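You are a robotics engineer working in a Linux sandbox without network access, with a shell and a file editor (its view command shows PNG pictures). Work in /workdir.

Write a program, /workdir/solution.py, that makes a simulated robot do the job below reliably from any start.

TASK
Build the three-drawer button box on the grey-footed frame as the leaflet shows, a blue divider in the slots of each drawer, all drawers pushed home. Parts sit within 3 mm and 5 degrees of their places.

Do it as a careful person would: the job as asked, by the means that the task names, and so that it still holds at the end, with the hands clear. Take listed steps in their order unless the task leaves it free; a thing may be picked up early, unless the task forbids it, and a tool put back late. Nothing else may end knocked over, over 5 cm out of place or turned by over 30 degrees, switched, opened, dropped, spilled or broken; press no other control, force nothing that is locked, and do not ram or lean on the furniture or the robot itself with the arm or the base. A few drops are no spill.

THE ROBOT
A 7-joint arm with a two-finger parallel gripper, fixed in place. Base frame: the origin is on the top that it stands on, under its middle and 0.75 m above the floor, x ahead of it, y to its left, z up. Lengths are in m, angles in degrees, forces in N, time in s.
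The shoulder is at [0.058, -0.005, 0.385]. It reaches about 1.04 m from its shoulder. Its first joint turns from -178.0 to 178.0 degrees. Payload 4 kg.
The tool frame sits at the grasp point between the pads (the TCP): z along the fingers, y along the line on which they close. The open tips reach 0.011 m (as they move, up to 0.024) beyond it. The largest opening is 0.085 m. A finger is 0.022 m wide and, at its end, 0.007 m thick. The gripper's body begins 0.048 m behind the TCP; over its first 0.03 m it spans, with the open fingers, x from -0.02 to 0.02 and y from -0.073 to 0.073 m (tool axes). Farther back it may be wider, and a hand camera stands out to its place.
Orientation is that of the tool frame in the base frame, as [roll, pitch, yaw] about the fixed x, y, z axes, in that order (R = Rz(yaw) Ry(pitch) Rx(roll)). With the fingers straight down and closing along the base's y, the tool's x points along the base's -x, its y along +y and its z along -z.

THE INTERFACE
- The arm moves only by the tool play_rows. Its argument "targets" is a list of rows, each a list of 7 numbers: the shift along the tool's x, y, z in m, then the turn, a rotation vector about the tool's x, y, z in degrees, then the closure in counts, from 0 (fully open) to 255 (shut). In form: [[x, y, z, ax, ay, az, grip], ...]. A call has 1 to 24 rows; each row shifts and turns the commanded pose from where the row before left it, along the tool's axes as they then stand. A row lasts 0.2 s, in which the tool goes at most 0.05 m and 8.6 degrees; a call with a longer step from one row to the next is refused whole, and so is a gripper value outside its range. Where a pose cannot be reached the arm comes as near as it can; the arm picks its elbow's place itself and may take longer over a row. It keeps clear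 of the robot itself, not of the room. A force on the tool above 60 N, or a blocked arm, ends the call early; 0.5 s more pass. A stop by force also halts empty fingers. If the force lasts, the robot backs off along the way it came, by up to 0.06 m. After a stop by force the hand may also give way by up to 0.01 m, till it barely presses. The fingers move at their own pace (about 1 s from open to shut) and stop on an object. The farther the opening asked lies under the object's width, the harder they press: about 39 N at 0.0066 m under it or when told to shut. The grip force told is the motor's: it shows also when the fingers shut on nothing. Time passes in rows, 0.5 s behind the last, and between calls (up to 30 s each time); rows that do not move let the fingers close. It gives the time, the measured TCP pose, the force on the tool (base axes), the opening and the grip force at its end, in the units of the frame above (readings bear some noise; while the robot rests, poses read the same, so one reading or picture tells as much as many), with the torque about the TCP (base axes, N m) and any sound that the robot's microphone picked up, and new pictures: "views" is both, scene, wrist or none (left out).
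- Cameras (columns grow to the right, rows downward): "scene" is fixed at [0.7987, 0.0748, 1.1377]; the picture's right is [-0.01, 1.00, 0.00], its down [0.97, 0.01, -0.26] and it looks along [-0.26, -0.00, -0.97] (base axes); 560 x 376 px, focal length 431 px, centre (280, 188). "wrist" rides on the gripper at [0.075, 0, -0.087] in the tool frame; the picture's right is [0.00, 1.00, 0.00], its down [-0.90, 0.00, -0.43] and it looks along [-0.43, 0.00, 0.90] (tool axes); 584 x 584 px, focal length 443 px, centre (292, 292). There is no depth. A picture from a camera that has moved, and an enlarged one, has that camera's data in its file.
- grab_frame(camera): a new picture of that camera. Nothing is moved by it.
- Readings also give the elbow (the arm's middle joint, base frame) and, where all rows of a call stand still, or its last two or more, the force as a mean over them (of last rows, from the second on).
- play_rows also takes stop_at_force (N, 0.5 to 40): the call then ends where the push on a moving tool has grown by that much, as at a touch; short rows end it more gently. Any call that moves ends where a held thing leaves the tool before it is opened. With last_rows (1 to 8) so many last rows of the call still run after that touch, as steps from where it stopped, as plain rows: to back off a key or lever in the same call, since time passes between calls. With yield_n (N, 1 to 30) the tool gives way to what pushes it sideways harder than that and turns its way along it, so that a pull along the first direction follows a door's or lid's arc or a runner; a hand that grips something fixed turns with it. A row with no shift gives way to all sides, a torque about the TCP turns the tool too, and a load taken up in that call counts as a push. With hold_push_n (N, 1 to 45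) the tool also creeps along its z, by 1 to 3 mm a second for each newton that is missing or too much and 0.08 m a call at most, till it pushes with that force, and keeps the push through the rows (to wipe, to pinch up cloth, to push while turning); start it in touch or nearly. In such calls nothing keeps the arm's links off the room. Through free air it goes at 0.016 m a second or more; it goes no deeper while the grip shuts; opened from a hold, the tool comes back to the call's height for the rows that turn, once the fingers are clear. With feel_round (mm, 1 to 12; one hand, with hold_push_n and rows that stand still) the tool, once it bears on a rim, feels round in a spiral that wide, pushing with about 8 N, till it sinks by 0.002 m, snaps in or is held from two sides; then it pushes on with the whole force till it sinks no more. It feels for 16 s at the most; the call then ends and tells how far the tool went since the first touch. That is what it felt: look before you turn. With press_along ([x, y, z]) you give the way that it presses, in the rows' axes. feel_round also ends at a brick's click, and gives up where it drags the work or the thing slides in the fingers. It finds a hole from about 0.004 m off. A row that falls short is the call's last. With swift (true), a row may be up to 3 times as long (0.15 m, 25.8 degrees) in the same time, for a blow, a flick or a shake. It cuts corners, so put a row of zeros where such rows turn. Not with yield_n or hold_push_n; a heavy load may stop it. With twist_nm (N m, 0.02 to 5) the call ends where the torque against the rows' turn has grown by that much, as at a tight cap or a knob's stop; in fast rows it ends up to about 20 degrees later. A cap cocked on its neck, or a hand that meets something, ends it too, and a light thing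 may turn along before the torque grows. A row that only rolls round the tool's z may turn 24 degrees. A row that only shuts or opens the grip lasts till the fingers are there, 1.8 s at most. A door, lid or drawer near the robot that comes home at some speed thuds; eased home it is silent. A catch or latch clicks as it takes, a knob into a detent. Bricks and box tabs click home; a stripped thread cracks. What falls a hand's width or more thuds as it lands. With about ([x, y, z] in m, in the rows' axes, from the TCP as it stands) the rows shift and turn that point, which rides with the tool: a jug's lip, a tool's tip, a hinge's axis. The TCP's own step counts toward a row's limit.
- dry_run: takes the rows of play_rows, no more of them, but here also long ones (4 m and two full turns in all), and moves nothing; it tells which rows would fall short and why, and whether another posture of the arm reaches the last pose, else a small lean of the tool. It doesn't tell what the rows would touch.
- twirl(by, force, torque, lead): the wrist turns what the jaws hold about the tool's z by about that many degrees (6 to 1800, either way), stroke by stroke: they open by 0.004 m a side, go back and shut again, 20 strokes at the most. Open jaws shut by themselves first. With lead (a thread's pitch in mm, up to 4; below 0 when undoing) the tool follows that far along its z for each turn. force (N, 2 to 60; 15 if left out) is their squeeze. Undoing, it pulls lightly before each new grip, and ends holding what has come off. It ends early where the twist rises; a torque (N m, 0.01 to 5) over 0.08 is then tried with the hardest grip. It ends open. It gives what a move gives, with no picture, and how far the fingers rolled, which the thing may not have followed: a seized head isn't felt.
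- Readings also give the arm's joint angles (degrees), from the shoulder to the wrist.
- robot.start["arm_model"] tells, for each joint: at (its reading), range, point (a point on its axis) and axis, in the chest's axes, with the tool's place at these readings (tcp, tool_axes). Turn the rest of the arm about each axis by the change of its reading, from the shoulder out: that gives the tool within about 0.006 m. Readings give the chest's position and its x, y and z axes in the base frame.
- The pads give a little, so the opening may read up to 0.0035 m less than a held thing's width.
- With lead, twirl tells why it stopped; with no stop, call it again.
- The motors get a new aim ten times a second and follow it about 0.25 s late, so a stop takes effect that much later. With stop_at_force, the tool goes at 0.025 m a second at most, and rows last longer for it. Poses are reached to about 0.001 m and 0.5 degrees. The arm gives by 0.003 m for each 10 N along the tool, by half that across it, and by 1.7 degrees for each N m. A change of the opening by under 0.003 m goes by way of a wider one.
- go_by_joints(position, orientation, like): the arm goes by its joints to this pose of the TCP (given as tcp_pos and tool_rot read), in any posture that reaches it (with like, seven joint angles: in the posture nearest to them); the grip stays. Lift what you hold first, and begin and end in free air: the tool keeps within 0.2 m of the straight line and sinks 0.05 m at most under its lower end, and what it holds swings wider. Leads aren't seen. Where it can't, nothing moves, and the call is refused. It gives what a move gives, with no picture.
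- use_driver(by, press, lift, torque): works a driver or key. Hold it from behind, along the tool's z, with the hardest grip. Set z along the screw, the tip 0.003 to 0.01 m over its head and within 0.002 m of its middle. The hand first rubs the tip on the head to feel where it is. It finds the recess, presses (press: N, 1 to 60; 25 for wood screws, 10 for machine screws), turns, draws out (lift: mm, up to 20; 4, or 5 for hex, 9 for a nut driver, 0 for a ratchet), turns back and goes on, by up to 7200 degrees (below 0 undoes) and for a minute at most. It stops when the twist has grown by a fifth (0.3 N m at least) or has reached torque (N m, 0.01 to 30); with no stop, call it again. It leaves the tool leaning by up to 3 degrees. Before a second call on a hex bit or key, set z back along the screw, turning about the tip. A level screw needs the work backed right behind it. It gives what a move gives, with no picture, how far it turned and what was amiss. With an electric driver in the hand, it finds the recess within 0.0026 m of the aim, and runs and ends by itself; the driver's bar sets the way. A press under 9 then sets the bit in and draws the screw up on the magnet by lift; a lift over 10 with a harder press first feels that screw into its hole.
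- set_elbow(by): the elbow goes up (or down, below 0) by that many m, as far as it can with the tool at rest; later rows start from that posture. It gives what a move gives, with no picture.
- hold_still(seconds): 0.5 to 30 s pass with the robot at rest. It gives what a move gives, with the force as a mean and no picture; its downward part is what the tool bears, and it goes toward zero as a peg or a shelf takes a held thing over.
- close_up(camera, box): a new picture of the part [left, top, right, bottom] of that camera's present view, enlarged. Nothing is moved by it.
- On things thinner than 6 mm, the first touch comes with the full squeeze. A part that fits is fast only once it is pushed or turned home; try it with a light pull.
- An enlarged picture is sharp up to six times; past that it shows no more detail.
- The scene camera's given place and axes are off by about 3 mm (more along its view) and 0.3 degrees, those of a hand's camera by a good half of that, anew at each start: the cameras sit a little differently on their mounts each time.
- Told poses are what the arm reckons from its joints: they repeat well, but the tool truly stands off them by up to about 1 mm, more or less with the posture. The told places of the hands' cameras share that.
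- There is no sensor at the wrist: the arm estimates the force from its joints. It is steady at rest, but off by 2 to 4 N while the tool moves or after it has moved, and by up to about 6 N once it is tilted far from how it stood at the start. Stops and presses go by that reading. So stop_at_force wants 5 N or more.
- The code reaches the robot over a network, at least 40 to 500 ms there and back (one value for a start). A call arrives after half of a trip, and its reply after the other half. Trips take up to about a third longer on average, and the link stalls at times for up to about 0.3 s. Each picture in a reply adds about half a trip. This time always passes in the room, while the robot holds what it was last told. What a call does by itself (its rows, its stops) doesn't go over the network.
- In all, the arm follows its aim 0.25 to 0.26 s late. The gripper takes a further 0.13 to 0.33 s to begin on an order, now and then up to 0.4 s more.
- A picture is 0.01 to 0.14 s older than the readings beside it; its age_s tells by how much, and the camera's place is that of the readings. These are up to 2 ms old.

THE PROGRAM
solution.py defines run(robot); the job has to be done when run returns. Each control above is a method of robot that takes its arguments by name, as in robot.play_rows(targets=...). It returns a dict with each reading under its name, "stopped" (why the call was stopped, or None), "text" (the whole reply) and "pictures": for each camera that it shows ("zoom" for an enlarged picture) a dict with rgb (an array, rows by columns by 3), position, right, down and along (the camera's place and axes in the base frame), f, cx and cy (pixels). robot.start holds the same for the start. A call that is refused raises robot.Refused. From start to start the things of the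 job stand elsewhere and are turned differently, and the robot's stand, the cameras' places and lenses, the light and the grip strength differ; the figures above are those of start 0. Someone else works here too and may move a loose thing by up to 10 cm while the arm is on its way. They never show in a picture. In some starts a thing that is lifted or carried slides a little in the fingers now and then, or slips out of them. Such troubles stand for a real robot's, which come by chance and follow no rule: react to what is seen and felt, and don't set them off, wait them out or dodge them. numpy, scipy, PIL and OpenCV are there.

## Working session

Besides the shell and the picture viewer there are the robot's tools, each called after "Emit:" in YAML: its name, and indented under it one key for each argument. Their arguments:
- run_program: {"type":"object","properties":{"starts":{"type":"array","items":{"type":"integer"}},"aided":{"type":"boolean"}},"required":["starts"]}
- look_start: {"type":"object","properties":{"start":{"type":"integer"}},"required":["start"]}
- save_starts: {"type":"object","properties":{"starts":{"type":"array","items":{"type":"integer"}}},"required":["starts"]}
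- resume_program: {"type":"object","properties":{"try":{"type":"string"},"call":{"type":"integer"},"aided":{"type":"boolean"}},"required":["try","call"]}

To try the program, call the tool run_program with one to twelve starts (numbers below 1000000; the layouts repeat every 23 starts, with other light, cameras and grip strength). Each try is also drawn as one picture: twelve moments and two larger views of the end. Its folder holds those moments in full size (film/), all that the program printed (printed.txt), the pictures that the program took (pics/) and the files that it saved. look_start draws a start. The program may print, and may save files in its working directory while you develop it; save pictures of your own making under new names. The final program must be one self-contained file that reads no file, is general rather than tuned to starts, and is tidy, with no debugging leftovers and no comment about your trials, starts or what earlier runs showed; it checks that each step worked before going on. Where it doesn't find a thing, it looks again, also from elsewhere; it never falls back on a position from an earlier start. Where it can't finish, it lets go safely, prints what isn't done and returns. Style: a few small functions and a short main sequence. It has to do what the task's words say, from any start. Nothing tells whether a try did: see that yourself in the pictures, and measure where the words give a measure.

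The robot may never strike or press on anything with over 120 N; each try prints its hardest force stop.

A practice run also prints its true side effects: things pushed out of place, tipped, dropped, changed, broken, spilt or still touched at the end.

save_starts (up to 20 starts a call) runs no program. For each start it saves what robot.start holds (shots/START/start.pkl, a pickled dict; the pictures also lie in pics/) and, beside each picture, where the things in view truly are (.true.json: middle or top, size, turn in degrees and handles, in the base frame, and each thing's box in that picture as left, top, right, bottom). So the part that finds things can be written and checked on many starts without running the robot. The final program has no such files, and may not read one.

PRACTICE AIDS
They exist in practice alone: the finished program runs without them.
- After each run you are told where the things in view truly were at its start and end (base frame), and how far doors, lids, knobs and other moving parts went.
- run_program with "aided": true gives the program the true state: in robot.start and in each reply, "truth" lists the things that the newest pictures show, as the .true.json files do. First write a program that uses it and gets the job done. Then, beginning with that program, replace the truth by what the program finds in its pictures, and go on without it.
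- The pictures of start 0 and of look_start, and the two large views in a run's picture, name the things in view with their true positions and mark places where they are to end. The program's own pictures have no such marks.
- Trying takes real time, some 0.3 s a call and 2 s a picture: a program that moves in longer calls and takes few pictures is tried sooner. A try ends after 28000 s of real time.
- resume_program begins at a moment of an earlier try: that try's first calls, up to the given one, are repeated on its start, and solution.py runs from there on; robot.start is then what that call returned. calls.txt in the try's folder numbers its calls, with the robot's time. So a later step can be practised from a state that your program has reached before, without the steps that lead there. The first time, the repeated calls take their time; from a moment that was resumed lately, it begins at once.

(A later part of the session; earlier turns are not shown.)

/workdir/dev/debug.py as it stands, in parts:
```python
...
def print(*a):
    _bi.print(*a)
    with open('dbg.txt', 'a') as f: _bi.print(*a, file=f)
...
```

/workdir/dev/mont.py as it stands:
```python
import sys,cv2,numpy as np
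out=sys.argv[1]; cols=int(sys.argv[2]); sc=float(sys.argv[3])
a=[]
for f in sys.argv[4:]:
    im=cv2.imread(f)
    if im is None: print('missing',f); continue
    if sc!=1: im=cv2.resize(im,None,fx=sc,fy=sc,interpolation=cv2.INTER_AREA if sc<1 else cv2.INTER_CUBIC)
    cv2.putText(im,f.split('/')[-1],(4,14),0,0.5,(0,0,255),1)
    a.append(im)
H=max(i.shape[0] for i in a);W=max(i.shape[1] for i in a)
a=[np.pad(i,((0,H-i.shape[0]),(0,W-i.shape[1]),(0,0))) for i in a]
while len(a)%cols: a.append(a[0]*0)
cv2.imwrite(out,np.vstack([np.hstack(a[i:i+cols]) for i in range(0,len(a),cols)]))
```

```bash
cd /workdir/runs/046_start72 && python3 /workdir/dev/mont.py /tmp/m142.png 3 0.6 v061.jpg v062.jpg v063.jpg v064.jpg v065.jpg v083.jpg
```

```text
(no output)
```

View /tmp/m142.png

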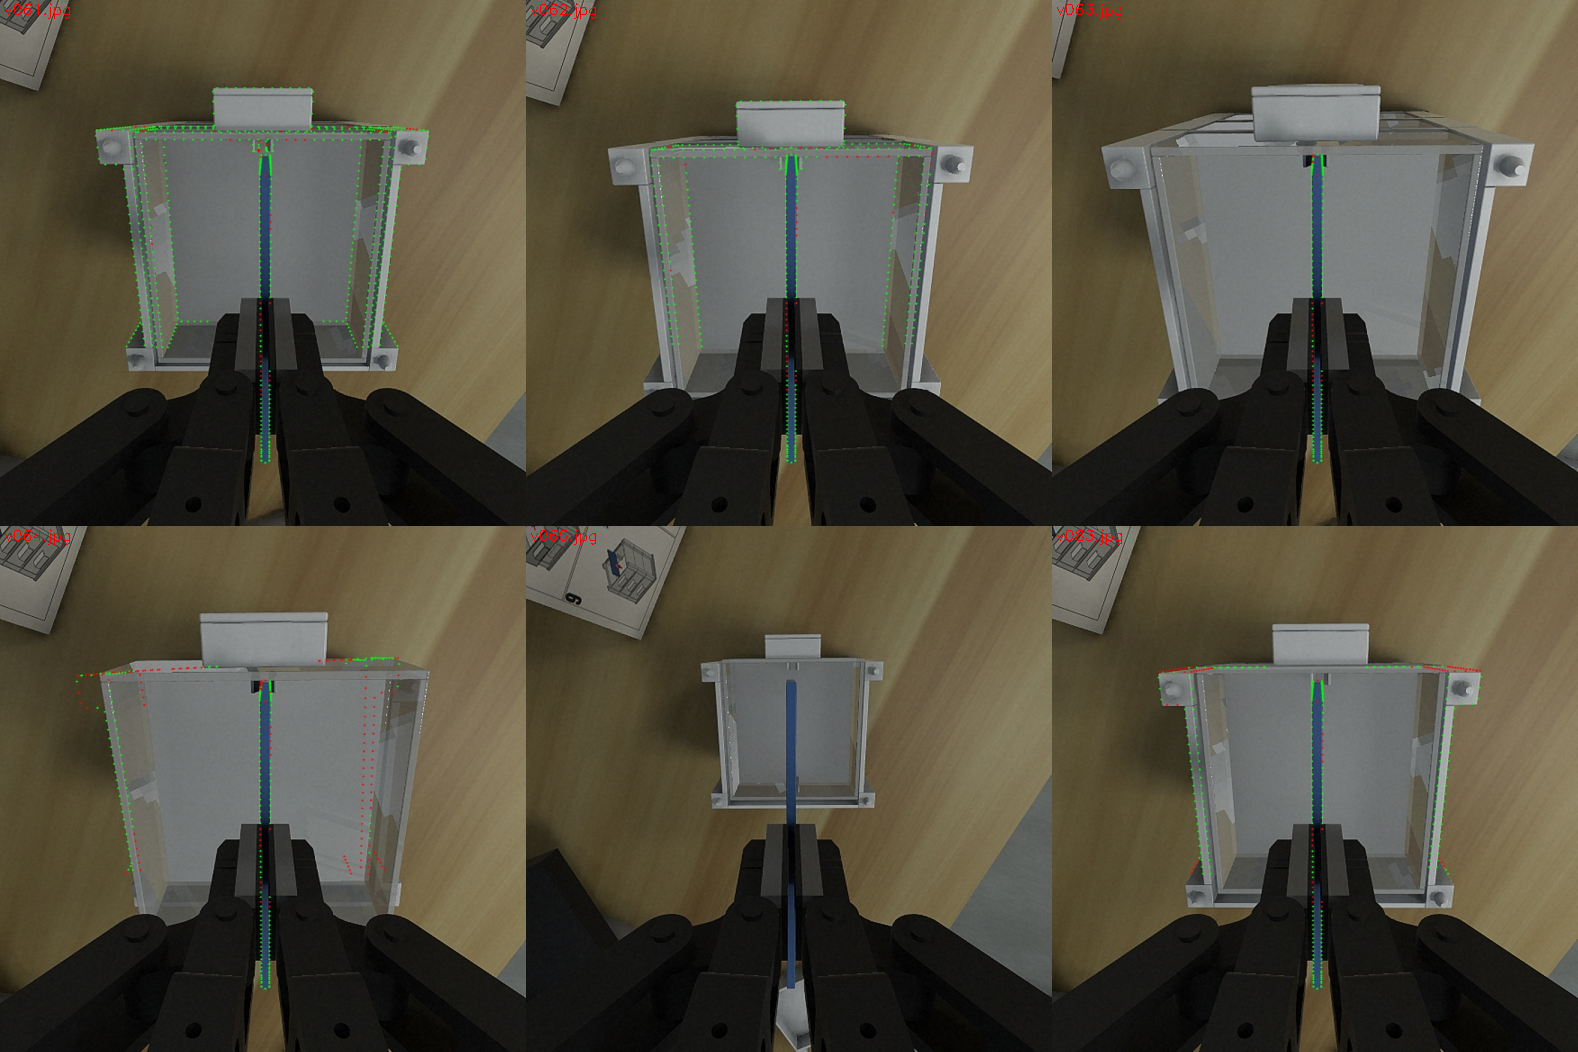

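```bash
cd /workdir && cat > /tmp/t7.py <<'EOF'
import glob, re, collections, os
S = collections.defaultdict(list)
for d in sorted(glob.glob('/workdir/runs/0[2-4][0-9]_*')):
    n = int(d.split('/')[-1][:3])
    if n < 20: continue
    f = d + '/dbg.txt' if os.path.exists(d + '/dbg.txt') else d + '/printed.txt'
    cur = None
    for l in open(f):
        m = re.search(r'\] fetch (\w+) .* roll (\d+) w (\d+)', l)
        if m: cur = (m[1], int(m[2])); first = True
        m = re.search(r'insert error (\w+) ([\d.]+)', l)
        if m and cur and first: S[cur].append((float(m[2]), d.split('/')[-1])); first = False
for k in sorted(S): print(k, len(S[k]), 'misses', sum(e > 3.5 for e, _ in S[k]), [(e, n) for e, n in S[k] if e > 3.5][:14])
EOF
python3 /tmp/t7.py
```

```text
('divider', 0) 288 misses 13 [(57.7, '023_start10'), (33.2, '026_start5'), (49.3, '026_start5'), (48.4, '026_start5'), (48.2, '026_start5'), (20.1, '032_start20'), (28.4, '034_start12'), (19.4, '035_start27'), (7.9, '040_start40'), (8.1, '040_start42'), (4.3, '043_start30'), (45.4, '046_start76'), (4.1, '046_start82')]
('divider', 10) 9 misses 0 []
('divider', 20) 4 misses 1 [(34.8, '035_start26')]
('divider', 28) 4 misses 2 [(35.9, '022_start3'), (30.7, '046_start72')]
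('drawer', 0) 312 misses 1 [(44.0, '033_start1')]
('drawer', 10) 11 misses 0 []
('drawer', 20) 1 misses 0 []
('frame', 0) 200 misses 4 [(8.8, '040_start40'), (3.8, '045_start62'), (6.8, '045_start63'), (3.9, '046_start81')]
('tray', 0) 88 misses 2 [(4.2, '023_start15'), (4.4, '046_start77')]
('tray', 10) 4 misses 0 []
```

```bash
cd /workdir; ls; wc -l src/*.py; cat dev/build.sh; cat src/f_job.py
```

```text
dev
pics
runs
shots
solution.py
src
start0
  190 src/a_geo.py
  181 src/b_vision.py
  212 src/c_survey.py
  190 src/d_arm.py
  301 src/e_plan.py
  520 src/f_job.py
 1594 total
#!/bin/bash
cd /workdir; cat src/*.py > solution.py; [ "$1" = final ] || cat dev/debug.py $1 >> solution.py; python3 -c "import solution" && wc -l solution.py; rm -rf __pycache__

# ---------------------------------------------------------------- looking

class Job:
    """What is known of the table: fixed things, loose parts, the box so far, and the part in the hand."""

    def __init__(self, robot):
        self.arm, self.loose, self.stack = Arm(robot), [], []
        self.fixed = {kind: Thing(kind, pose()) for kind in ('stand', 'table')}
        self.held = self.grip = self.plan = self.dropped = self.wood = None
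        self.rests = []         # where the held part is set down if it doesn't go onto the box
        self.failed = []        # tool poses of grasps that came to nothing
        self.box_seen, self.elbow_margin = False, ELBOW_MARGINS[0]
        self.misses = 0         # how often the present step's part has been tried in its seat

    @property
    def done(self):
        return max(0, len(self.stack) - 1)

    @property
    def top_frame(self):
        return [t for t in self.stack if t.kind in ('base', 'frame')][-1]

    @property
    def known(self):
        return self.loose + self.stack * self.box_seen

    @property
    def open_parts(self):
        """Those that a divider can fall into."""
        return [t for t in self.loose if t.kind != 'divider'] + [t for t in self.stack[-1:] if t.kind == 'drawer']

    def things(self, *without):
        return [t for t in [*self.fixed.values(), *self.loose, *self.stack] if t not in without]

    def carried_at(self, tool):
        return [hand(tool, max(18, self.arm.width))] + ([] if self.held is None else [self.held.at(tool @ self.grip)])

    def gap_at(self, tool, things):
        return min(carried.gap(things) for carried in self.carried_at(tool))

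    def missing(self):
        needed = collections.Counter(STEPS[self.done:] + [self.done] * (not self.box_seen))
        return needed - collections.Counter(t.kind for t in [*self.loose, self.held] if t)

    def move(self, thing, where):
        """Takes a thing's new pose; a frame of the box takes the whole box along."""
        thing.pose = where
        if thing in self.stack:
            for part, place in zip(self.stack, PLACES):
                part.pose = where @ pose(place - PLACES[self.stack.index(thing)])

    def add(self, thing):
        if thing.kind == self.done:
            self.stack, self.box_seen = self.stack or [Thing('base', thing.pose)], True
            self.move(self.stack[0], thing.pose)
        else:
            self.loose = [t for t in self.loose if t.kind != thing.kind or norm(t.middle - thing.middle) > 15] + [thing]

    def accounts_for(self, spot):
        return any(norm((t.middle - spot)[:2]) < 60 for t in self.known)

    def forget(self, thing):
        if thing in self.stack:
            self.box_seen = False
        self.loose = [t for t in self.loose if t is not thing]


def close_up(job, camera, view, spot):
    half = int(min(125 * view.scale(spot), view.size.min() / 2 - 1))
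    u, v = np.clip(view.project(spot), half, view.size - half - 1).astype(int).tolist()
    close = job.arm.view(camera, [u - half, v - half, u + half, v + half])
    close.blockers = view.blockers
    return close


def levelled(thing, height):
    return thing.at(pose((*thing.pose[:2, 3], height), (0, 0, heading(thing.pose[:3, 0]))))


def search_boxes(job, camera, view):
    """Identifies what stands at each likely spot, until no box part is missing."""
    frame, tray, drawer = (Thing(kind, pose()) for kind in ('frame', 'tray', 'drawer'))
    box = Thing(job.done, pose((0, 0, 8)))
    spots = box_spots(view)
    if job.done and not job.box_seen:
        spots = [job.stack[0].middle] + box_spots(view, job.stack[-1].middle[2] * 0.7) + spots
    for spot in spots:
        if set(job.missing()) - {'divider'} and not job.accounts_for(spot):
            close = close_up(job, camera, view, spot + (0, 0, 25))
            found = identify(close, spot, [frame, tray, drawer, box], job.known, reach=36)
            if found.kind in ('frame', 0):
                if (footed := has_foot(close, found)) is None:
                    continue
                found = identify(close, found.middle, [box if footed else frame], job.known, reach=12)
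            sound = found.share > GOOD and found.surplus > 45 and found.gap(job.fixed.values()) > -30
            if sound and found.kind in job.missing():
                job.add(levelled(found, 8 * (found.kind == job.done)))


def search_rack(job, camera, view):
    """Finds the rack, with the dividers that stand in it to begin with."""
    for spot in rack_spots(view):
        if 'rack' not in job.fixed and not job.accounts_for(spot):
            close = close_up(job, camera, view, spot + (0, 0, 25))
            found = identify(close, spot, [Thing('full rack', pose())], job.known, reach=36)
            if found.share > GOOD and found.surplus > 80:
                job.fixed['rack'] = Thing('rack', levelled(found, 0).pose)
                job.loose += [Thing('divider', job.fixed['rack'].pose @ pose(slot)) for slot in SLOTS]


def divider_near(job, close, spot):
    """A divider, standing or fallen, that accounts for blue which the known ones don't."""
    blue = blue_only(close, [t for t in job.known if t.kind == 'divider'])
    standing = identify(blue, spot, [Thing('divider', pose((0, 0, 6)))], job.known, reach=66)
    fallen = identify_fallen(blue, spot, 'divider', job.known, reach=66)
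    lies = plausible(blue, fallen) and fallen.surplus > standing.surplus + 10 and abs(fallen.pose[2, 2]) < 0.9
    found = fallen if lies else standing
    if found.share < 0.5 or found.surplus < 10 or blueness(blue, found) < 0.2:
        return None
    return found if lies else levelled(found, 6)


def search_dividers(job, camera, view):
    """Picks the dividers that have got lost out of each blue spot."""
    for spot in divider_spots(view) * ('rack' in job.fixed):
        if 'divider' in job.missing():
            close = close_up(job, camera, view, spot + (0, 0, 25))
            for _ in SLOTS:
                if 'divider' not in job.missing() or (found := divider_near(job, close, spot)) is None:
                    break
                job.add(found)


def search_dropped(job, camera, view):
    """Looks for the box part that last left the hand: at a slant on the table below, and on the box if that is near."""
    part, fits = job.dropped, []
    if part is None or part.kind not in set(job.missing()) - {'divider'}:
        return
    near = norm((part.middle - job.top_frame.middle)[:2]) < 150
    for spot in [part.middle * (1, 1, 0)] + [apply(job.top_frame.pose, (0, 0, z)) for z in (4, 44) if near]:
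        fit = identify_fallen(close_up(job, camera, view, spot + (0, 0, 25)), spot, part.kind, job.known, reach=66)
        if fit.share > GOOD and fit.surplus > 40 and plausible(view, fit) and fit.gap(job.stack) > -12:
            fits.append(fit)
    if fits:
        job.add(max(fits, key=lambda t: t.surplus))


def search_inside(job, camera, view):
    """Looks for a divider inside the other parts. Unless it stands in the slots, it is taken to lie on the floor."""
    for part in job.open_parts * ('rack' in job.fixed):
        dividers = [t for t in [*job.known, job.held] if t and t.kind == 'divider']
        opening = Thing('opening', part.pose, block((-45, 45), (-48, 48), (15, 16)))
        area = np.sum(unknown_blue(view, dividers) & view.outline(opening)) / view.scale(part.middle) ** 2
        if area > 200 and 'divider' in job.missing():
            seated = Thing('divider', part.pose @ pose(SEATS['divider']))
            fit = locate(close_up(job, camera, view, part.middle), seated, (6, 6, 0, 0, 0, 2), job.known)
            job.add(fit if fit.share > 0.85 else seated.turned((0, 90, 0)).resting(apply(part.pose, (28, 0, 3))))


def room_corner(leaflet, rack, wood):
    """The room's walls, square to the rack: one just behind the leaflet's prop, one just past the table's left end."""
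    yaw = heading(leaflet.pose[:3, 0])
    where = pose(leaflet.middle * (1, 1, 0), (0, 0, yaw + wrap(4 * (heading(rack.pose[:3, 0]) - yaw)) / 4))
    end = apply(inv(where), GRID[around(wood, 0, 24) > 0.9])[:, 0].min() - 60
    walls = block((end, 2000), (150, 900), (0, 2000)) + block((-2000, end), (-2000, 900), (0, 2000))
    return Thing('corner', where, walls)


def park(job, turn, lean):
    """Draws the arm in toward its stand, clear of the scene camera's view, with the wrist camera looking out."""
    arm, scene = job.arm, 1000 * np.array(job.arm.robot.start['pictures']['scene']['position'])
    bearing = np.clip(heading(scene - SHOULDER) + turn, -100, 70)
    goal, high = outward(bearing, 360, 450, lean), raised(arm.tool, max(0, 360 - arm.tool[2, 3]))
    path = [within_reach(spin(wrap(bearing - heading(wrist_of(high))) * k / 8) @ high) for k in range(8)]
    walls = [t for t in job.fixed.values() if t.kind == 'corner']
    with contextlib.suppress(Trouble):      # a swing goes wide, so the arm first turns away from the walls
        arm.follow(*path[:1 + sum(hand(tool).gap(walls) < 200 for tool in path)])
    if hand(goal, arm.width).gap(job.fixed.values()) > 30:
        arm.swing(goal)


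def survey(job):
    """Looks for everything that is missing, with both cameras and from one place after another."""
    for place in [None] * bool(job.stack) + [(0, 25), (-50, 35), (50, 35), (0, 55), (0, 0)]:
        if place:
            park(job, *place)
        else:
            travel(job, within_reach(raised(job.arm.tool, min(140, 400 - job.arm.tool[2, 3]))))
        for camera in ('scene', 'wrist') if place else ('wrist', 'scene'):
            view = job.arm.view(camera)
            view.blockers = job.carried_at(job.arm.tool)
            if camera == 'scene' and place:
                job.wood = table_maps(view, 0)[0]
                leaflet = find_leaflet(view)
                if leaflet.share > GOOD:
                    job.fixed['leaflet'] = leaflet.grown(8)
            for search in (search_boxes, search_rack, search_dropped, search_inside, search_dividers):
                search(job, camera, view)
            if 'leaflet' in job.fixed and 'rack' in job.fixed and 'corner' not in job.fixed:
                job.fixed['corner'] = room_corner(job.fixed['leaflet'], job.fixed['rack'], job.wood)
            if not job.missing() and 'leaflet' in job.fixed:
                return


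def look(job):
    """A wrist view, with the held part measured anew in it, since it may slide in the fingers."""
    view, tool, part = job.arm.view('wrist'), job.arm.tool, job.held
    if part is not None:
        if job.arm.width < 1:
            raise Trouble('the hand is empty')
        fit = in_hand(view, part.at(tool @ job.grip), tool, job.things())
        if fit.count and fit.share < 0.4:
            raise Slid(f'the {part.kind} cannot be made out in the fingers')
        part.pose, job.grip = fit.pose, inv(tool) @ fit.pose
        view.blockers.append(fit.grown(1))
    return view


def refresh(job, view, things, reach, slack=RESTING):
    """Measures anew those of the things that the view shows well."""
    for thing in things:
        fit = locate(view, thing, (reach, reach, 0, 0, 0, 2), job.things(thing), slack)
        if fit.share > GOOD and fit.surplus > 25:
            thing.pose = fit.pose


def refresh_drawer(job, view, drawer):
    """Measures the box's top drawer anew. If it has come out, it counts as a loose part again."""
    home, out = (locate(view, drawer, (1.5, reach, 0, 0, 0, 2), job.things(drawer), KNOWN, drawer.pose)
                 for reach in (1.5, 24))
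    if out.share > max(GOOD, home.share + 0.1) and out.error(drawer.pose) > 3 or 0 < max(out.share, home.share) < 0.55:
        drawer.pose = out.pose
        job.loose.append(job.stack.pop())
        raise Trouble('the drawer has come out')
    refresh(job, view, [drawer], 1.5, KNOWN)


def sight(job, thing, tool, doubt=(100, 100, 0)):
    """Goes to look at a thing with the hand turned as at that tool pose, and measures it.
    A drawer of the box is found by way of its frame."""
    travel(job, viewpoint(job, thing, tool), doubt)
    view, outer = look(job), job.top_frame if thing in job.stack else thing
    perched = thing.kind == 'divider' and thing.gap(job.stack) > 5      # it may stand on the rack, or on the table
    fit = locate(view, outer, (16, 16, 12 * perched, 0, 0, 7), job.things(outer))
    if thing in job.loose and (fit.share < 0.85 or not thing.upright):
        fallen = settled(view, locate_fallen(view, fit, job.things(thing)), job.things(thing))
        fit = fallen if fallen.share > fit.share + 0.1 or not thing.upright else fit
    if fit.share < GOOD or not (fit.upright or plausible(view, fit)):
        job.forget(thing)
        raise Trouble(f'the {thing.kind} is not where it was')
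    job.move(outer, fit.pose)
    if thing in job.loose:
        job.add(thing)      # in case it has been counted twice
    if thing is not outer:
        refresh_drawer(job, view, thing)
    refresh(job, view, [t for t in job.things(thing, *job.stack) if t.kind in ('frame', 'drawer', 'tray', 'rack')], 10)
    return view


# ---------------------------------------------------------------- handling

DITHERS = [(0, 0, 0), (0, 0, 0), (0.8, 0, 0), (-0.8, 0, 0), (0, -0.8, 0)]     # added to the aim, try by try


def travel(job, goal, doubt=0, down=True):
    """Goes up, across just clear of everything, and down to the goal, or else stays above it."""
    job.arm.glide(clear_height(job, route(job.arm.tool, goal), doubt), job.things())
    if down:
        job.arm.follow(goal, goal)


def pinch(job, part, grasp):
    """Closes the fingers on a part; gives the part as it should then be."""
    arm, (*before, tool) = job.arm, approach(part, grasp)
    travel(job, before[0], down=False)
    arm.grip(grasp.opening)
    feel = 4 * (grasp.width > 3)        # beside a flat divider, the fingertips feel for what it lies on
    if arm.ease(*before, raised(tool, -feel), step=5) > 3 + 1.5 * feel:
        raise Trouble(f'the fingers met something on the way to the {part.kind}')
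    if feel:
        arm.follow(raised(arm.tool, 1.2))
    miss = offset(tool, arm.tool) * (1, 0, 1, 0, 1, 0)
    arm.grip(0)
    job.forget(part)
    if not 0.9 * grasp.width - 1.2 < arm.width < grasp.width + 2.5 + (grasp.roll + grasp.dip) / 3:
        raise Trouble(f'the fingers did not close on the {part.kind} as they should')
    return part.at(arm.tool @ inv(grasp.closed @ pose(miss[:3], miss[3:])))


def fetch(job, plan):
    """Pinches the plan's part, notes how it shows in the fingers, and lifts it off."""
    arm, part, grasp, believed = job.arm, plan.part, plan.grasp, plan.part.pose
    tool = part.pose @ grasp.opened
    job.failed.append(tool)
    if abs(arm.joints[2]) > 50 or abs(arm.joints[4]) > 90:      # the arm has grown twisted
        park(job, 0, 0)
    sight(job, part, raised(tool, 20))
    if part.error(believed) > 35 or picking_effort(job, part, grasp) == np.inf:
        raise Trouble(f'the {part.kind} lies otherwise than it seemed')
    fit = pinch(job, part, grasp)
    job.failed.pop()
    if part.kind != 'divider':
        view, slack = arm.view('wrist'), FIRM + SLIDING * (0.5 + grasp.roll / 8)
        fit = locate(view, fit, (0, 2, 0, 0, 0, 0), job.things(part), FIRM, arm.tool)
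        fit = traced(view, locate(view, fit, (1.5, 0, grasp.roll / 8, 0, 0, 0), (), slack, arm.tool))
    job.held, job.plan, job.grip, part.edges = part, plan, inv(arm.tool) @ fit.pose, fit.edges
    job.rests = [plan.target] * (plan.target.host is None)
    if part.kind != 'divider' and part.upright and part.corners[:, 2].min() < 5:
        job.rests.append(Target(None, part.pose))
        job.wood[norm((GRID - part.middle)[..., :2], axis=2) < 90] = 1
    arm.follow(raised(arm.tool, 20), step=8)


def let_go(job, where):
    part, job.held = job.held, None
    part.pose, part.edges, job.dropped = where, None, part.at(where)
    job.arm.release()
    if part in job.stack:
        job.box_seen = True
    else:
        job.loose.append(part)


def handiest(job, targets):
    """The target that suits the held part best as it sits in the fingers, if any does."""
    start = Plan(0, job.held, job.plan.grasp._replace(closed=inv(job.grip)))
    return best_transfer(job, job.held, [start], targets).target


def resting_place(job):
    """Where the held part can be set down: as planned, where it came from, on a bare spot, or straight below."""
    for targets in [*([rest] for rest in job.rests), rests_for(job, job.held)]:
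        if target := handiest(job, targets):
            return target.seat
    below = job.held.at(job.arm.tool @ job.grip)
    return below.resting(below.middle * (1, 1, 0)).pose


def set_down(job):
    """Lowers the held part until it bears, allowing that it may hang low in the fingers, and lets go."""
    place = resting_place(job)
    travel(job, raised(place, 45) @ inv(job.grip), (0, 0, 45), down=False)
    job.arm.ease(raised(place, -1) @ inv(job.grip), step=4, force=10)
    let_go(job, place)


def way_in(kind, target):
    """Offsets from the seat, in the axes of the host, through which a part goes home.
    A close-fitting part goes in tilted, its low end first and then against its wall, which makes room for the other."""
    out = -target.pull
    if kind == 'drawer':
        return [pose((-2.3, out, 54), (0, 4, 0)), *2 * [pose((-2.3, out, 45.5), (0, 4, 0))],
                *2 * [pose((0.9, out, 45.5), (0, 4, 0))], pose((1.2, out, 39)), pose((0, out, 30)), pose((0, out, 2)),
                *3 * [pose((0, 0.8, 2))], pose((0, 0.8, -1))]
    if kind == 'divider':
        return [pose((0, -3, 46), (-5, 0, 0)), *2 * [pose((0, -3, 37), (-5, 0, 0))],
                *2 * [pose((0, 0.7, 37), (-5, 0, 0))], pose((0, 1, 32)), pose((0, 0.7, -1))]
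    return [pose((0, 0, 13)), pose((0, 0, -1))]


def insert(job, target):
    """Lowers the held part into its seat, sliding a drawer home, and checks that it sits there."""
    arm, part, way = job.arm, job.held, way_in(job.held.kind, target)

    def tool_at(step):
        return target.host.pose @ pose(DITHERS[job.misses % len(DITHERS)]) @ step @ target.seat @ inv(job.grip)

    sight(job, target.host, raised(tool_at(way[0]), -10))
    travel(job, raised(tool_at(way[0]), 4))
    refresh(job, look(job), [target.host], 3, KNOWN)
    arm.settle(tool_at(way[0]))
    arm.ease(*map(tool_at, way[1:]))
    job.misses += 1
    look(job)
    if part.error(goal_of(target)) > 3.5:
        raise Trouble(f'the {part.kind} did not go home')


def confirm(job, part, target):
    """Checks, with a second look if need be, that the part that was let go sits in its place."""
    for _ in range(2):
        view = sight(job, part, job.arm.tool, 0)
        if part.kind in ('drawer', 'divider'):
            refresh(job, view, {job.top_frame, target.host}, 3, KNOWN)
        free, seated = (polish(view, part.at(p), p, KNOWN, job.things(part)) for p in (part.pose, goal_of(target)))
        if seated.share > free.share - 0.05:    # seen nearly edge-on, a part fits several poses alike
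            part.pose = seated.pose
        if part.error(goal_of(target)) < 2.8:
            return
    raise Trouble(f'the {part.kind} is not in its place')


def push_home(job, divider, target):
    """Where a divider has dragged its drawer out a little, pinches it again and pushes the drawer back by it."""
    drawer, tool, back = target.host, inv(job.grip), target.host.pose[:3, 1]
    out = -offset(job.top_frame.pose @ pose(SEATS['drawer']), drawer.pose)[1]
    if out > 1.2:
        pinch(job, divider, job.plan.grasp._replace(opened=tool, closed=tool))
        job.held, drawer.pose = divider, moved(drawer.pose, back * out)
        job.arm.ease(moved(job.arm.tool, back * (out + 1)))
        let_go(job, goal_of(target))
        confirm(job, divider, target)


def install(job):
    """Puts the held part onto the box, in the handiest way that its grip allows."""
    part, target = job.held, handiest(job, targets_for(job, job.held.kind)) or job.plan.target
    insert(job, target)
    let_go(job, part.pose)
    confirm(job, part, target)
    if part.kind == 'divider':
        push_home(job, part, target)
    job.forget(part)
    job.stack.append(part)
    job.misses = 0


def drag(job, part):
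    """Draws a lying divider into the open with the shut fingertips."""
    arm, (press, shift) = job.arm, drag_for(job, part)
    travel(job, raised(press, 20), down=False)
    arm.grip(0)
    arm.ease(raised(press, -20), step=5)
    arm.follow(moved(raised(arm.tool, -3), shift), step=15)


def deliver(job):
    """Takes the held part to where its plan leads."""
    if job.plan.target.host is not None and job.held.kind == STEPS[job.done]:
        install(job)
    else:
        set_down(job)


def tip_out(job, holder):
    """Takes up a part in which a divider lies, turns it over above bare table, rocks it, and puts it back."""
    if holder in job.stack:
        job.loose.append(job.stack.pop())
    plan = tipping_plan(job, holder)
    if plan.part is None:
        raise Trouble(f'the {holder.kind} with the divider in it cannot be taken')
    fetch(job, plan)
    path = tipping_path(job)
    travel(job, path[0])
    for tool in path:
        job.arm.swing(tool)
    job.arm.follow(*18 * [path[-1] @ pose(turn=(0, -7.5, 0)), path[-1]])
    for tool in path[::-1]:
        job.arm.swing(tool)
    deliver(job)


def make_way(job, kind):
    """Where no part can be taken: tips out a divider that lies in another part, draws one out of its corner,
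    or has the parts looked for anew."""
    print(f'No {kind} can be taken as things lie')
    for part in strays(job)[:1] or [t for t in job.loose if t.kind == kind]:
        if part.kind == 'divider' and holder_of(job, part):
            job.forget(part)
            tip_out(job, holder_of(job, part))
        elif part.kind == 'divider' and not part.upright:
            believed = part.pose
            sight(job, part, pointing(part.middle + (0, 0, 40), heading(part.middle - SHOULDER)))
            if part.error(believed) < 5:
                job.forget(part)
                drag(job, part)
        else:
            job.forget(part)


def attempt(job, kind):
    """One go at a step of the leaflet: its part is put in, or something is moved to make that possible."""
    if job.missing():
        survey(job)
    if not job.box_seen or 'rack' not in job.fixed:
        raise Trouble('the grey-footed frame or the rack is not to be seen')
    if job.held is None:
        plan = choose_plan(job, kind)
        if plan.part is None:
            return make_way(job, kind)
        fetch(job, plan)
    deliver(job)


def recover(job, put_back):
    """Gets the hand clear, and sets a held part down if asked to."""
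    arm = job.arm
    if job.held is not None and arm.width < 1:
        job.dropped, job.held = job.held.at(arm.tool @ job.grip), None
    if job.held is None:
        arm.release()
    arm.follow(clear_height(job, [arm.tool])[0], step=10)
    if put_back and job.held is not None:
        set_down(job)


def build(job):
    """Works through the steps; a part that has slid, or missed its seat three times, is gripped anew."""
    goes, trouble = collections.Counter(), None
    while job.done < len(STEPS) and goes[job.done] < 20:
        goes[job.done] += 1
        try:
            if trouble:
                recover(job, put_back=isinstance(trouble, Slid) or job.misses % 3 == 0 < job.misses)
            trouble = attempt(job, STEPS[job.done])
        except (Trouble, job.arm.robot.Refused, ValueError) as error:       # the last: a picture shows nothing to fit
            print(f'Step {job.done + 1}: {error}')
            trouble = error


def run(robot):
    job = Job(robot)
    build(job)
    with contextlib.suppress(Trouble):
        recover(job, put_back=True)
    with contextlib.suppress(Trouble):
        job.arm.follow(within_reach(raised(job.arm.tool, 100)))
    if job.done < len(STEPS):
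        print('Not done:', ', '.join(STEPS[job.done:]))
```

```bash
cd /workdir; cat src/e_plan.py
```

```text
# ---------------------------------------------------------------- planning

# A wall to pinch: the middle of its edge, its direction, shifts along it, fingertip depths, and the side to come from.
Wall = collections.namedtuple('Wall', 'middle along shifts depths side width', defaults=(0, 3))
# A way to pinch it: the tool's poses in the part's frame before and after the fingers close, and the way out.
Grasp = collections.namedtuple('Grasp', 'cost opened closed up width opening roll dip', defaults=(0, 0))
# A seat in a host, or with no host on the table. A drawer is lowered `pull` short of its seat and then slid home.
Target = collections.namedtuple('Target', 'host seat pull', defaults=(0,))
Plan = collections.namedtuple('Plan', 'cost part grasp target', defaults=(np.inf, None, None, None))

ELBOW_MARGINS = (85, 20)        # the room wanted for the elbow's widest swing, and the least that will do

FRAME_WALLS = [Wall((x, y, 50), 90 * (y == 0), (0, 22 if y else 15), (34, 22))
               for x, y in ((58, 0), (-58, 0), (0, 58.5))]
WALLS = {
    'frame': FRAME_WALLS,
    'base': FRAME_WALLS,
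    'tray': [Wall((x, y, 26), 90 * (y == 0), (0, 20), (18,)) for x, y in ((58, 0), (-58, 0), (0, 58.5), (0, -58.5))],
    'drawer': [Wall((0, -56.5, 43), 0, (37, 34), (23, 17)), Wall((0, 56.5, 43), 0, (24,), (23,)),
               Wall((53.5, 0, 43), 90, (0, 25), (23,)), Wall((-53.5, 0, 43), 90, (0, 25), (23,))],
    'divider': [Wall((0, 0, 38), 90, (0, 20, 32), (21, 14, 9)),
                *(Wall((side / 60, 0, 19), 90, (0, 15), (5.2,), side, 38) for side in (90, -90))],
}


@functools.cache
def grasps(kind):
    """Ways to pinch a part. For more reach the hand may lean along the wall, or across it, which tips the part up
    as the fingers close. A lying divider can be taken by its two long edges, or scooped up where it overhangs."""
    found, part = [], Thing(kind, pose())
    for wall in WALLS[kind]:
        shifts, leans = sorted({*wall.shifts, *np.negative(wall.shifts)}), (0, 15, -15, 30, -30, 45, -45)
        for shift, depth, turn, lean in itertools.product(shifts, wall.depths, (0, 180), leans):
            pinch = (pose(wall.middle, (0, 0, wall.along)) @ pose(turn=(wall.side, 0, 0))
                     @ pose((shift, 0, -depth / 2), (0, 0, turn)))
            tool = pointing((0, 0, -depth / 2), 0, lean)
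            tool = moved(tool, (-14 * tool[0, 2], 0, 11 * abs(tool[2, 0]) - 24 * tool[2, 2]))
            if hand(pinch @ tool, wall.width + PLAY, wall.width / 2 + 1).grown((2, 0, 2)).gap([part]) < 0.2:
                continue
            cost = abs(lean) / 15 + abs(abs(shift) - wall.shifts[0]) / 20 + (wall.depths[0] - depth) / 4
            cost += 1.5 * (shift * np.cos(np.radians(turn)) > 20)       # the camera would look past its end
            plain = Grasp(cost, pinch @ tool, pinch @ tool, pinch[:3, 2], wall.width, wall.width + PLAY)
            found.append(plain)
            for roll in (10, -10, 20, -20, 28, -28) * (not wall.side):
                opened = pinch @ pose(turn=(roll, 0, 0)) @ tool
                tips_up = (opened @ inv(plain.closed))[2, 3] > 0 or kind == 'divider'
                if tips_up and hand(opened, plain.opening).gap([part]) > 1.5:
                    found.append(plain._replace(cost=cost + abs(roll) * 0.6, opened=opened, roll=abs(roll)))
            for roll in (45, -45) if depth == 9 and abs(plain.closed[1, 3]) < 15 else ():
                opened = pose(turn=(0, roll, 0)) @ raised(plain.closed, -9.5)   # the divider slides out as it tips up
                found.append(plain._replace(cost=cost + 4, opened=opened, opening=35, dip=16))
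    return sorted(found, key=lambda grasp: grasp.cost)


def approach(part, grasp):
    """Tool poses that lead to a grasp. To scoop, one finger goes in under the overhanging edge and lifts it."""
    tool, up = part.pose @ grasp.opened, part.pose[:3, :3] @ grasp.up
    low = raised(tool, -grasp.dip)
    return [*2 * [moved(low, 18 * up)], low, low, tool] if grasp.dip else [moved(tool, 30 * up), tool]


def effort(job, tool, opening, things):
    """How awkward it is to come down to a tool pose among those things; infinite where it can't be done."""
    cost = strain(tool) + strain(raised(tool, 60)) if tool[2, 2] < -0.49 else np.inf
    if cost == np.inf or elbow_room(tool, things) < job.elbow_margin:
        return np.inf
    gap = min(hand(raised(tool, height), opening, 1.5).gap(things) for height in (0, 60, 130))
    return cost + 10 / gap if gap > 2 else np.inf


def picking_effort(job, part, grasp):
    """How awkward it is to take a part by a grasp; more so where much the same has failed before."""
    *before, tool = approach(part, grasp)
    things = job.things(part)
    if grasp.dip and (abs(part.pose[2, 0]) < 0.99 or any(hand(t, grasp.opening).gap(things) < -1 for t in before[1:3])):
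        return np.inf
    failures = sum(norm((tool - other) / (0.3, 0.3, 0.3, 30)) < 1 for other in job.failed)
    return effort(job, tool, grasp.opening, things) + 3 * failures


def goal_of(target):
    return target.seat if target.host is None else target.host.pose @ target.seat


def entry_of(target):
    return goal_of(target) @ pose((0, -target.pull, 0))


def placing_effort(job, part, tool, width, target):
    """Effort of putting a part on a target, with the tool at that pose in the part's frame."""
    ends = [entry_of(target), goal_of(target)] if target.pull else [goal_of(target)]
    cost = max(effort(job, end @ tool, width + PLAY, job.things(part)) for end in ends)
    way = norm(goal_of(target)[:3, 3] - part.middle) * (target.host is None)
    return cost + (30 - target.pull) / 10 * (target.pull > 0) + way / 200


def has_room(job, part, target):
    return part.at(entry_of(target)).gap(job.things(part, *job.stack * (target.host is not None))) > 2.5


def targets_for(job, kind):
    """The ways in which a part of that kind can go onto the box."""
    host = job.stack[-1] if kind == 'divider' else job.top_frame
    turns = (0, 180) if kind in ('divider', 'tray') else (0,)
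    pulls = (30, 15, 4) if kind == 'drawer' else (0,)
    return [Target(host, pose(SEATS[kind], (0, 0, turn)), pull) for turn in turns for pull in pulls]


def picks(job, part):
    """The grasps by which a part can be taken as it lies, each with its cost."""
    for grasp in grasps(part.kind):
        cost = grasp.cost + picking_effort(job, part, grasp)
        if cost < np.inf:
            yield Plan(cost, part, grasp)


def best_transfer(job, part, starts, targets):
    """The cheapest plan that goes on from one of a part's picks, given by rising grasp cost, to one of the targets."""
    best, targets = Plan(), [target for target in targets if has_room(job, part, target)]
    for cost, _, grasp, _ in starts if targets else ():
        if grasp.cost > best.cost:
            break
        for target in targets if cost < best.cost else ():
            plan = Plan(cost + placing_effort(job, part, grasp.closed, grasp.width, target), part, grasp, target)
            best = cheapest([best, plan])
    return best


def cheapest(plans):
    return min([Plan(), *plans], key=lambda plan: plan.cost)


@contextlib.contextmanager
def supposing(part, where):
    here, part.pose = part.pose, where
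    yield
    part.pose = here


def to_box(job, part):
    """A plan that takes a part straight to the box. A scooped part sits too vaguely in the fingers for that."""
    return best_transfer(job, part, (p for p in picks(job, part) if not p.grasp.dip), targets_for(job, part.kind))


def direct_plan(job, kind):
    return cheapest(to_box(job, part) for part in job.loose if part.kind == kind)


def overhang_plan(job, kind):
    """A plan that lays a fallen divider on the rack with its top edge overhanging, where it can be scooped up."""
    seats = [job.fixed['rack'].pose @ spin(yaw) @ pose((side - 25, 0, 24), (0, 90, 0)) @ spin(turn)
             for yaw, side in zip((0, 90, 180, 270), (58, 40, 58, 40)) for turn in (0, 180)]
    plans = []
    for part, seat in itertools.product([t for t in job.loose if t.kind == kind == 'divider' and not t.upright], seats):
        plan = best_transfer(job, part, picks(job, part), [Target(None, seat)])
        with supposing(part, raised(seat, -4.5)):
            plans.append(plan._replace(cost=plan.cost + cheapest(p for p in picks(job, part) if p.grasp.dip).cost))
    return cheapest(plans)


def free_spots(job, part):
    """A few spots of bare table, apart from each other, with room for the part; the handiest first."""
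    cells = GRID[::2, ::2][around(job.wood, 0, 88)[::2, ::2] > 0.95]
    awkward = abs(norm((cells - SHOULDER)[:, :2], axis=1) - 480)
    awkward += sum(norm(cells - thing.middle, axis=1) for thing in (job.stack[0], part)) / 3
    things, spots = job.things(part, job.fixed['table']), []
    room = 40 if part.kind == 'divider' else 12
    for spot in cells[np.argsort(awkward)]:
        if len(spots) < 5 and all(norm(spot - other) > 70 for other in spots):
            if all(part.at(spin(yaw)).resting(spot).gap(things) > room for yaw in (0, 45, 90, 135)):
                spots.append(spot)
    return spots


def rests_for(job, part):
    """Targets that stand a part on bare table."""
    return [Target(None, part.at(spin(yaw)).resting(spot).pose)
            for spot in free_spots(job, part) for yaw in range(0, 360, 45)]


def detour_plan(job, kind):
    """A plan that sets down the part itself, a neighbour or the bare base elsewhere, so that the step can be done."""
    def cost_with(part, where):
        with supposing(part, where):
            return direct_plan(job, kind).cost

    movable = sorted((t for t in job.loose if t.kind != 'divider'), key=lambda t: norm(t.middle - job.stack[0].middle))
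    in_the_way = [t for t in movable if cost_with(t, raised(t.pose, 2000)) < np.inf]
    for part in in_the_way + [t for t in job.loose if t.kind == kind] + job.stack * (job.done == 0):
        starts, plans = list(picks(job, part)), []
        for target in rests_for(job, part) * bool(starts):
            plan = best_transfer(job, part, starts, [target])
            if plan.part is not None and sum(p.cost < np.inf for p in plans) < 6:
                plans.append(plan._replace(cost=plan.cost + cost_with(part, target.seat)))
        if cheapest(plans).part is not None:
            return cheapest(plans)
    return Plan()


def holder_of(job, part):
    """What a loose part lies in or on: the box or, if it is a divider, any open part."""
    others = job.open_parts if part.kind == 'divider' else job.stack
    under = [t for t in others if abs(apply(inv(t.pose), part.middle)[:2]).max() < 60]
    return max(under, key=lambda t: t.pose[2, 3], default=None)


def strays(job):
    """The loose parts that lie in or on another, dividers first."""
    return sorted((part for part in job.loose if holder_of(job, part)), key=lambda t: t.kind != 'divider')


def clearing_plan(job, kind):
    """A plan that takes a stray part to its seat if that is the step, or else to the table."""
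    part = strays(job)[0]
    plan = to_box(job, part) if part.kind == kind else Plan()
    return plan if plan.part else best_transfer(job, part, picks(job, part), rests_for(job, part))


def choose_plan(job, kind):
    """The most direct plan there is for a step. Stray parts come first; the elbow goes near a wall only if it must."""
    planners = [clearing_plan] if strays(job) else [direct_plan, detour_plan, overhang_plan]
    for job.elbow_margin, planner in itertools.product(ELBOW_MARGINS, planners):
        if (plan := planner(job, kind)).part:
            break
    return plan


def tipping_plan(job, part):
    """A plan that takes a part and puts it back, with the fingers leaning backward so that it can be tipped far."""
    starts = (p._replace(cost=p.cost + 20 * (1 + p.grasp.closed[2, 0])) for p in picks(job, part))
    targets = targets_for(job, part.kind) if holder_of(job, part) else [Target(None, part.pose)]
    return best_transfer(job, part, starts, targets)


def tipping_path(job):
    """Tool poses that turn the held part over, low above the barest table within reach."""
    bare, things = around(job.wood, 0, 100), job.things(job.fixed['table'])

    def merit(path):
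        below = job.held.at(path[-1] @ job.grip).middle * (1, 1, 0)
        room = min(60, Thing('divider', pose(below)).gap(things)) + min(20, job.gap_at(path[-1], things))
        return bare.flat[norm(GRID - below, axis=2).argmin()] + room / 150

    paths = ([outward(bearing, 700, 170, lean) for lean in range(0, 106, 15)] for bearing in range(-90, 120, 3))
    return clear_height(job, max(paths, key=merit))


def drag_for(job, part):
    """Where shut fingertips press on a lying divider, and a shift to where its edges can be pinched."""
    things, bare = job.things(part), GRID[around(job.wood, 0, 56) > 0.9]

    def shift_cost(shift):
        end = (part.middle + shift) * (1, 1, 0)
        gap = min(part.at(moved(raised(part.pose, 4), shift * k / 6)).gap(things) for k in range(1, 7))
        pinches = [pointing(end + (0, 0, 18), heading(part.pose[:3, 1]) + turn) for turn in (0, 180)]
        free = gap > 0 and norm(bare - end, axis=1).min() < CELL
        return min(effort(job, tool, 38 + PLAY, things) for tool in pinches) + norm(shift) / 40 if free else np.inf

    def press_cost(tool):
        return max(effort(job, moved(raised(tool, 4), shift * k / 2), 3, things) for k in range(3))

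    shift = min((apply(spin(yaw), (way, 0, 0)) for yaw in range(0, 360, 30) for way in (40, 80, 130, 200)),
                key=shift_cost)
    press = min((pointing(apply(part.pose, (0, y, 19)), yaw, lean) @ pose((11 * np.sign(lean), 0, -25.5))
                 for y in (0, 35, -35) for lean in (0, 20, -20, 40, -40) for yaw in range(0, 360, 45)), key=press_cost)
    if shift_cost(shift) + press_cost(press) == np.inf:
        raise Trouble('the divider is out of reach')
    return press, shift


def clear_height(job, path, doubt=0):
    """The path, lifted where the hand or its load would otherwise pass close to something.
    What can be moved counts as larger by the doubt; the room's walls have their margin built in."""
    things = [t.grown(-20 * (t.kind == 'corner') if t in job.fixed.values() else doubt) for t in job.things(job.held)]
    margin, lowest = 12 if job.held is None else 20, min(p[2, 3] for p in path)
    for floor in [lowest, *range(int(lowest) + 12, 520, 12)]:
        lifted = [within_reach(raised(p, max(0, floor - p[2, 3]))) for p in path]
        if all(job.gap_at(p, things) > margin for p in lifted):
            return lifted
    raise Trouble('no free way')


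def viewpoint(job, thing, tool):
    """A pose a little above the tool pose, and turned like it, that gives a good view of the thing."""
    def cost(where):
        camera = Camera(job.arm.lens, where @ MOUNT, job.carried_at(where))
        _, normals, motion = camera.sight(thing, pose(thing.middle), job.things(thing, job.held), 2)
        rate = np.einsum('ni,nij->nj', normals, motion)
        spread = np.sqrt(np.trace(inv(rate.T @ rate + np.diag(RESTING ** -2))))
        cut_off = np.mean(abs(camera.project(thing.grown(8).corners) - camera.centre).max(1) > camera.centre.min())
        return 3 * spread + 60 / (len(rate) + 1) + 3 * cut_off + norm(where[:3, 3] - tool[:3, 3]) / 150

    level = spin(facing_of(tool))
    spots = [within_reach(moved(tool, apply(level, shift))) for shift in
             itertools.product((-90, -45, 0, 45), (-100, -50, 0, 50, 100), (35, 65, 100, 150))]
    things = job.things(job.held)
    free = [s for s in spots if posture(s)[5] < 108 and elbow_room(s, things) > job.elbow_margin
            and min(job.gap_at(s, things), job.gap_at(s, [thing.grown((60, 60, 0))])) > 15]
    return min(free, key=cost, default=within_reach(raised(tool, 200)))
```

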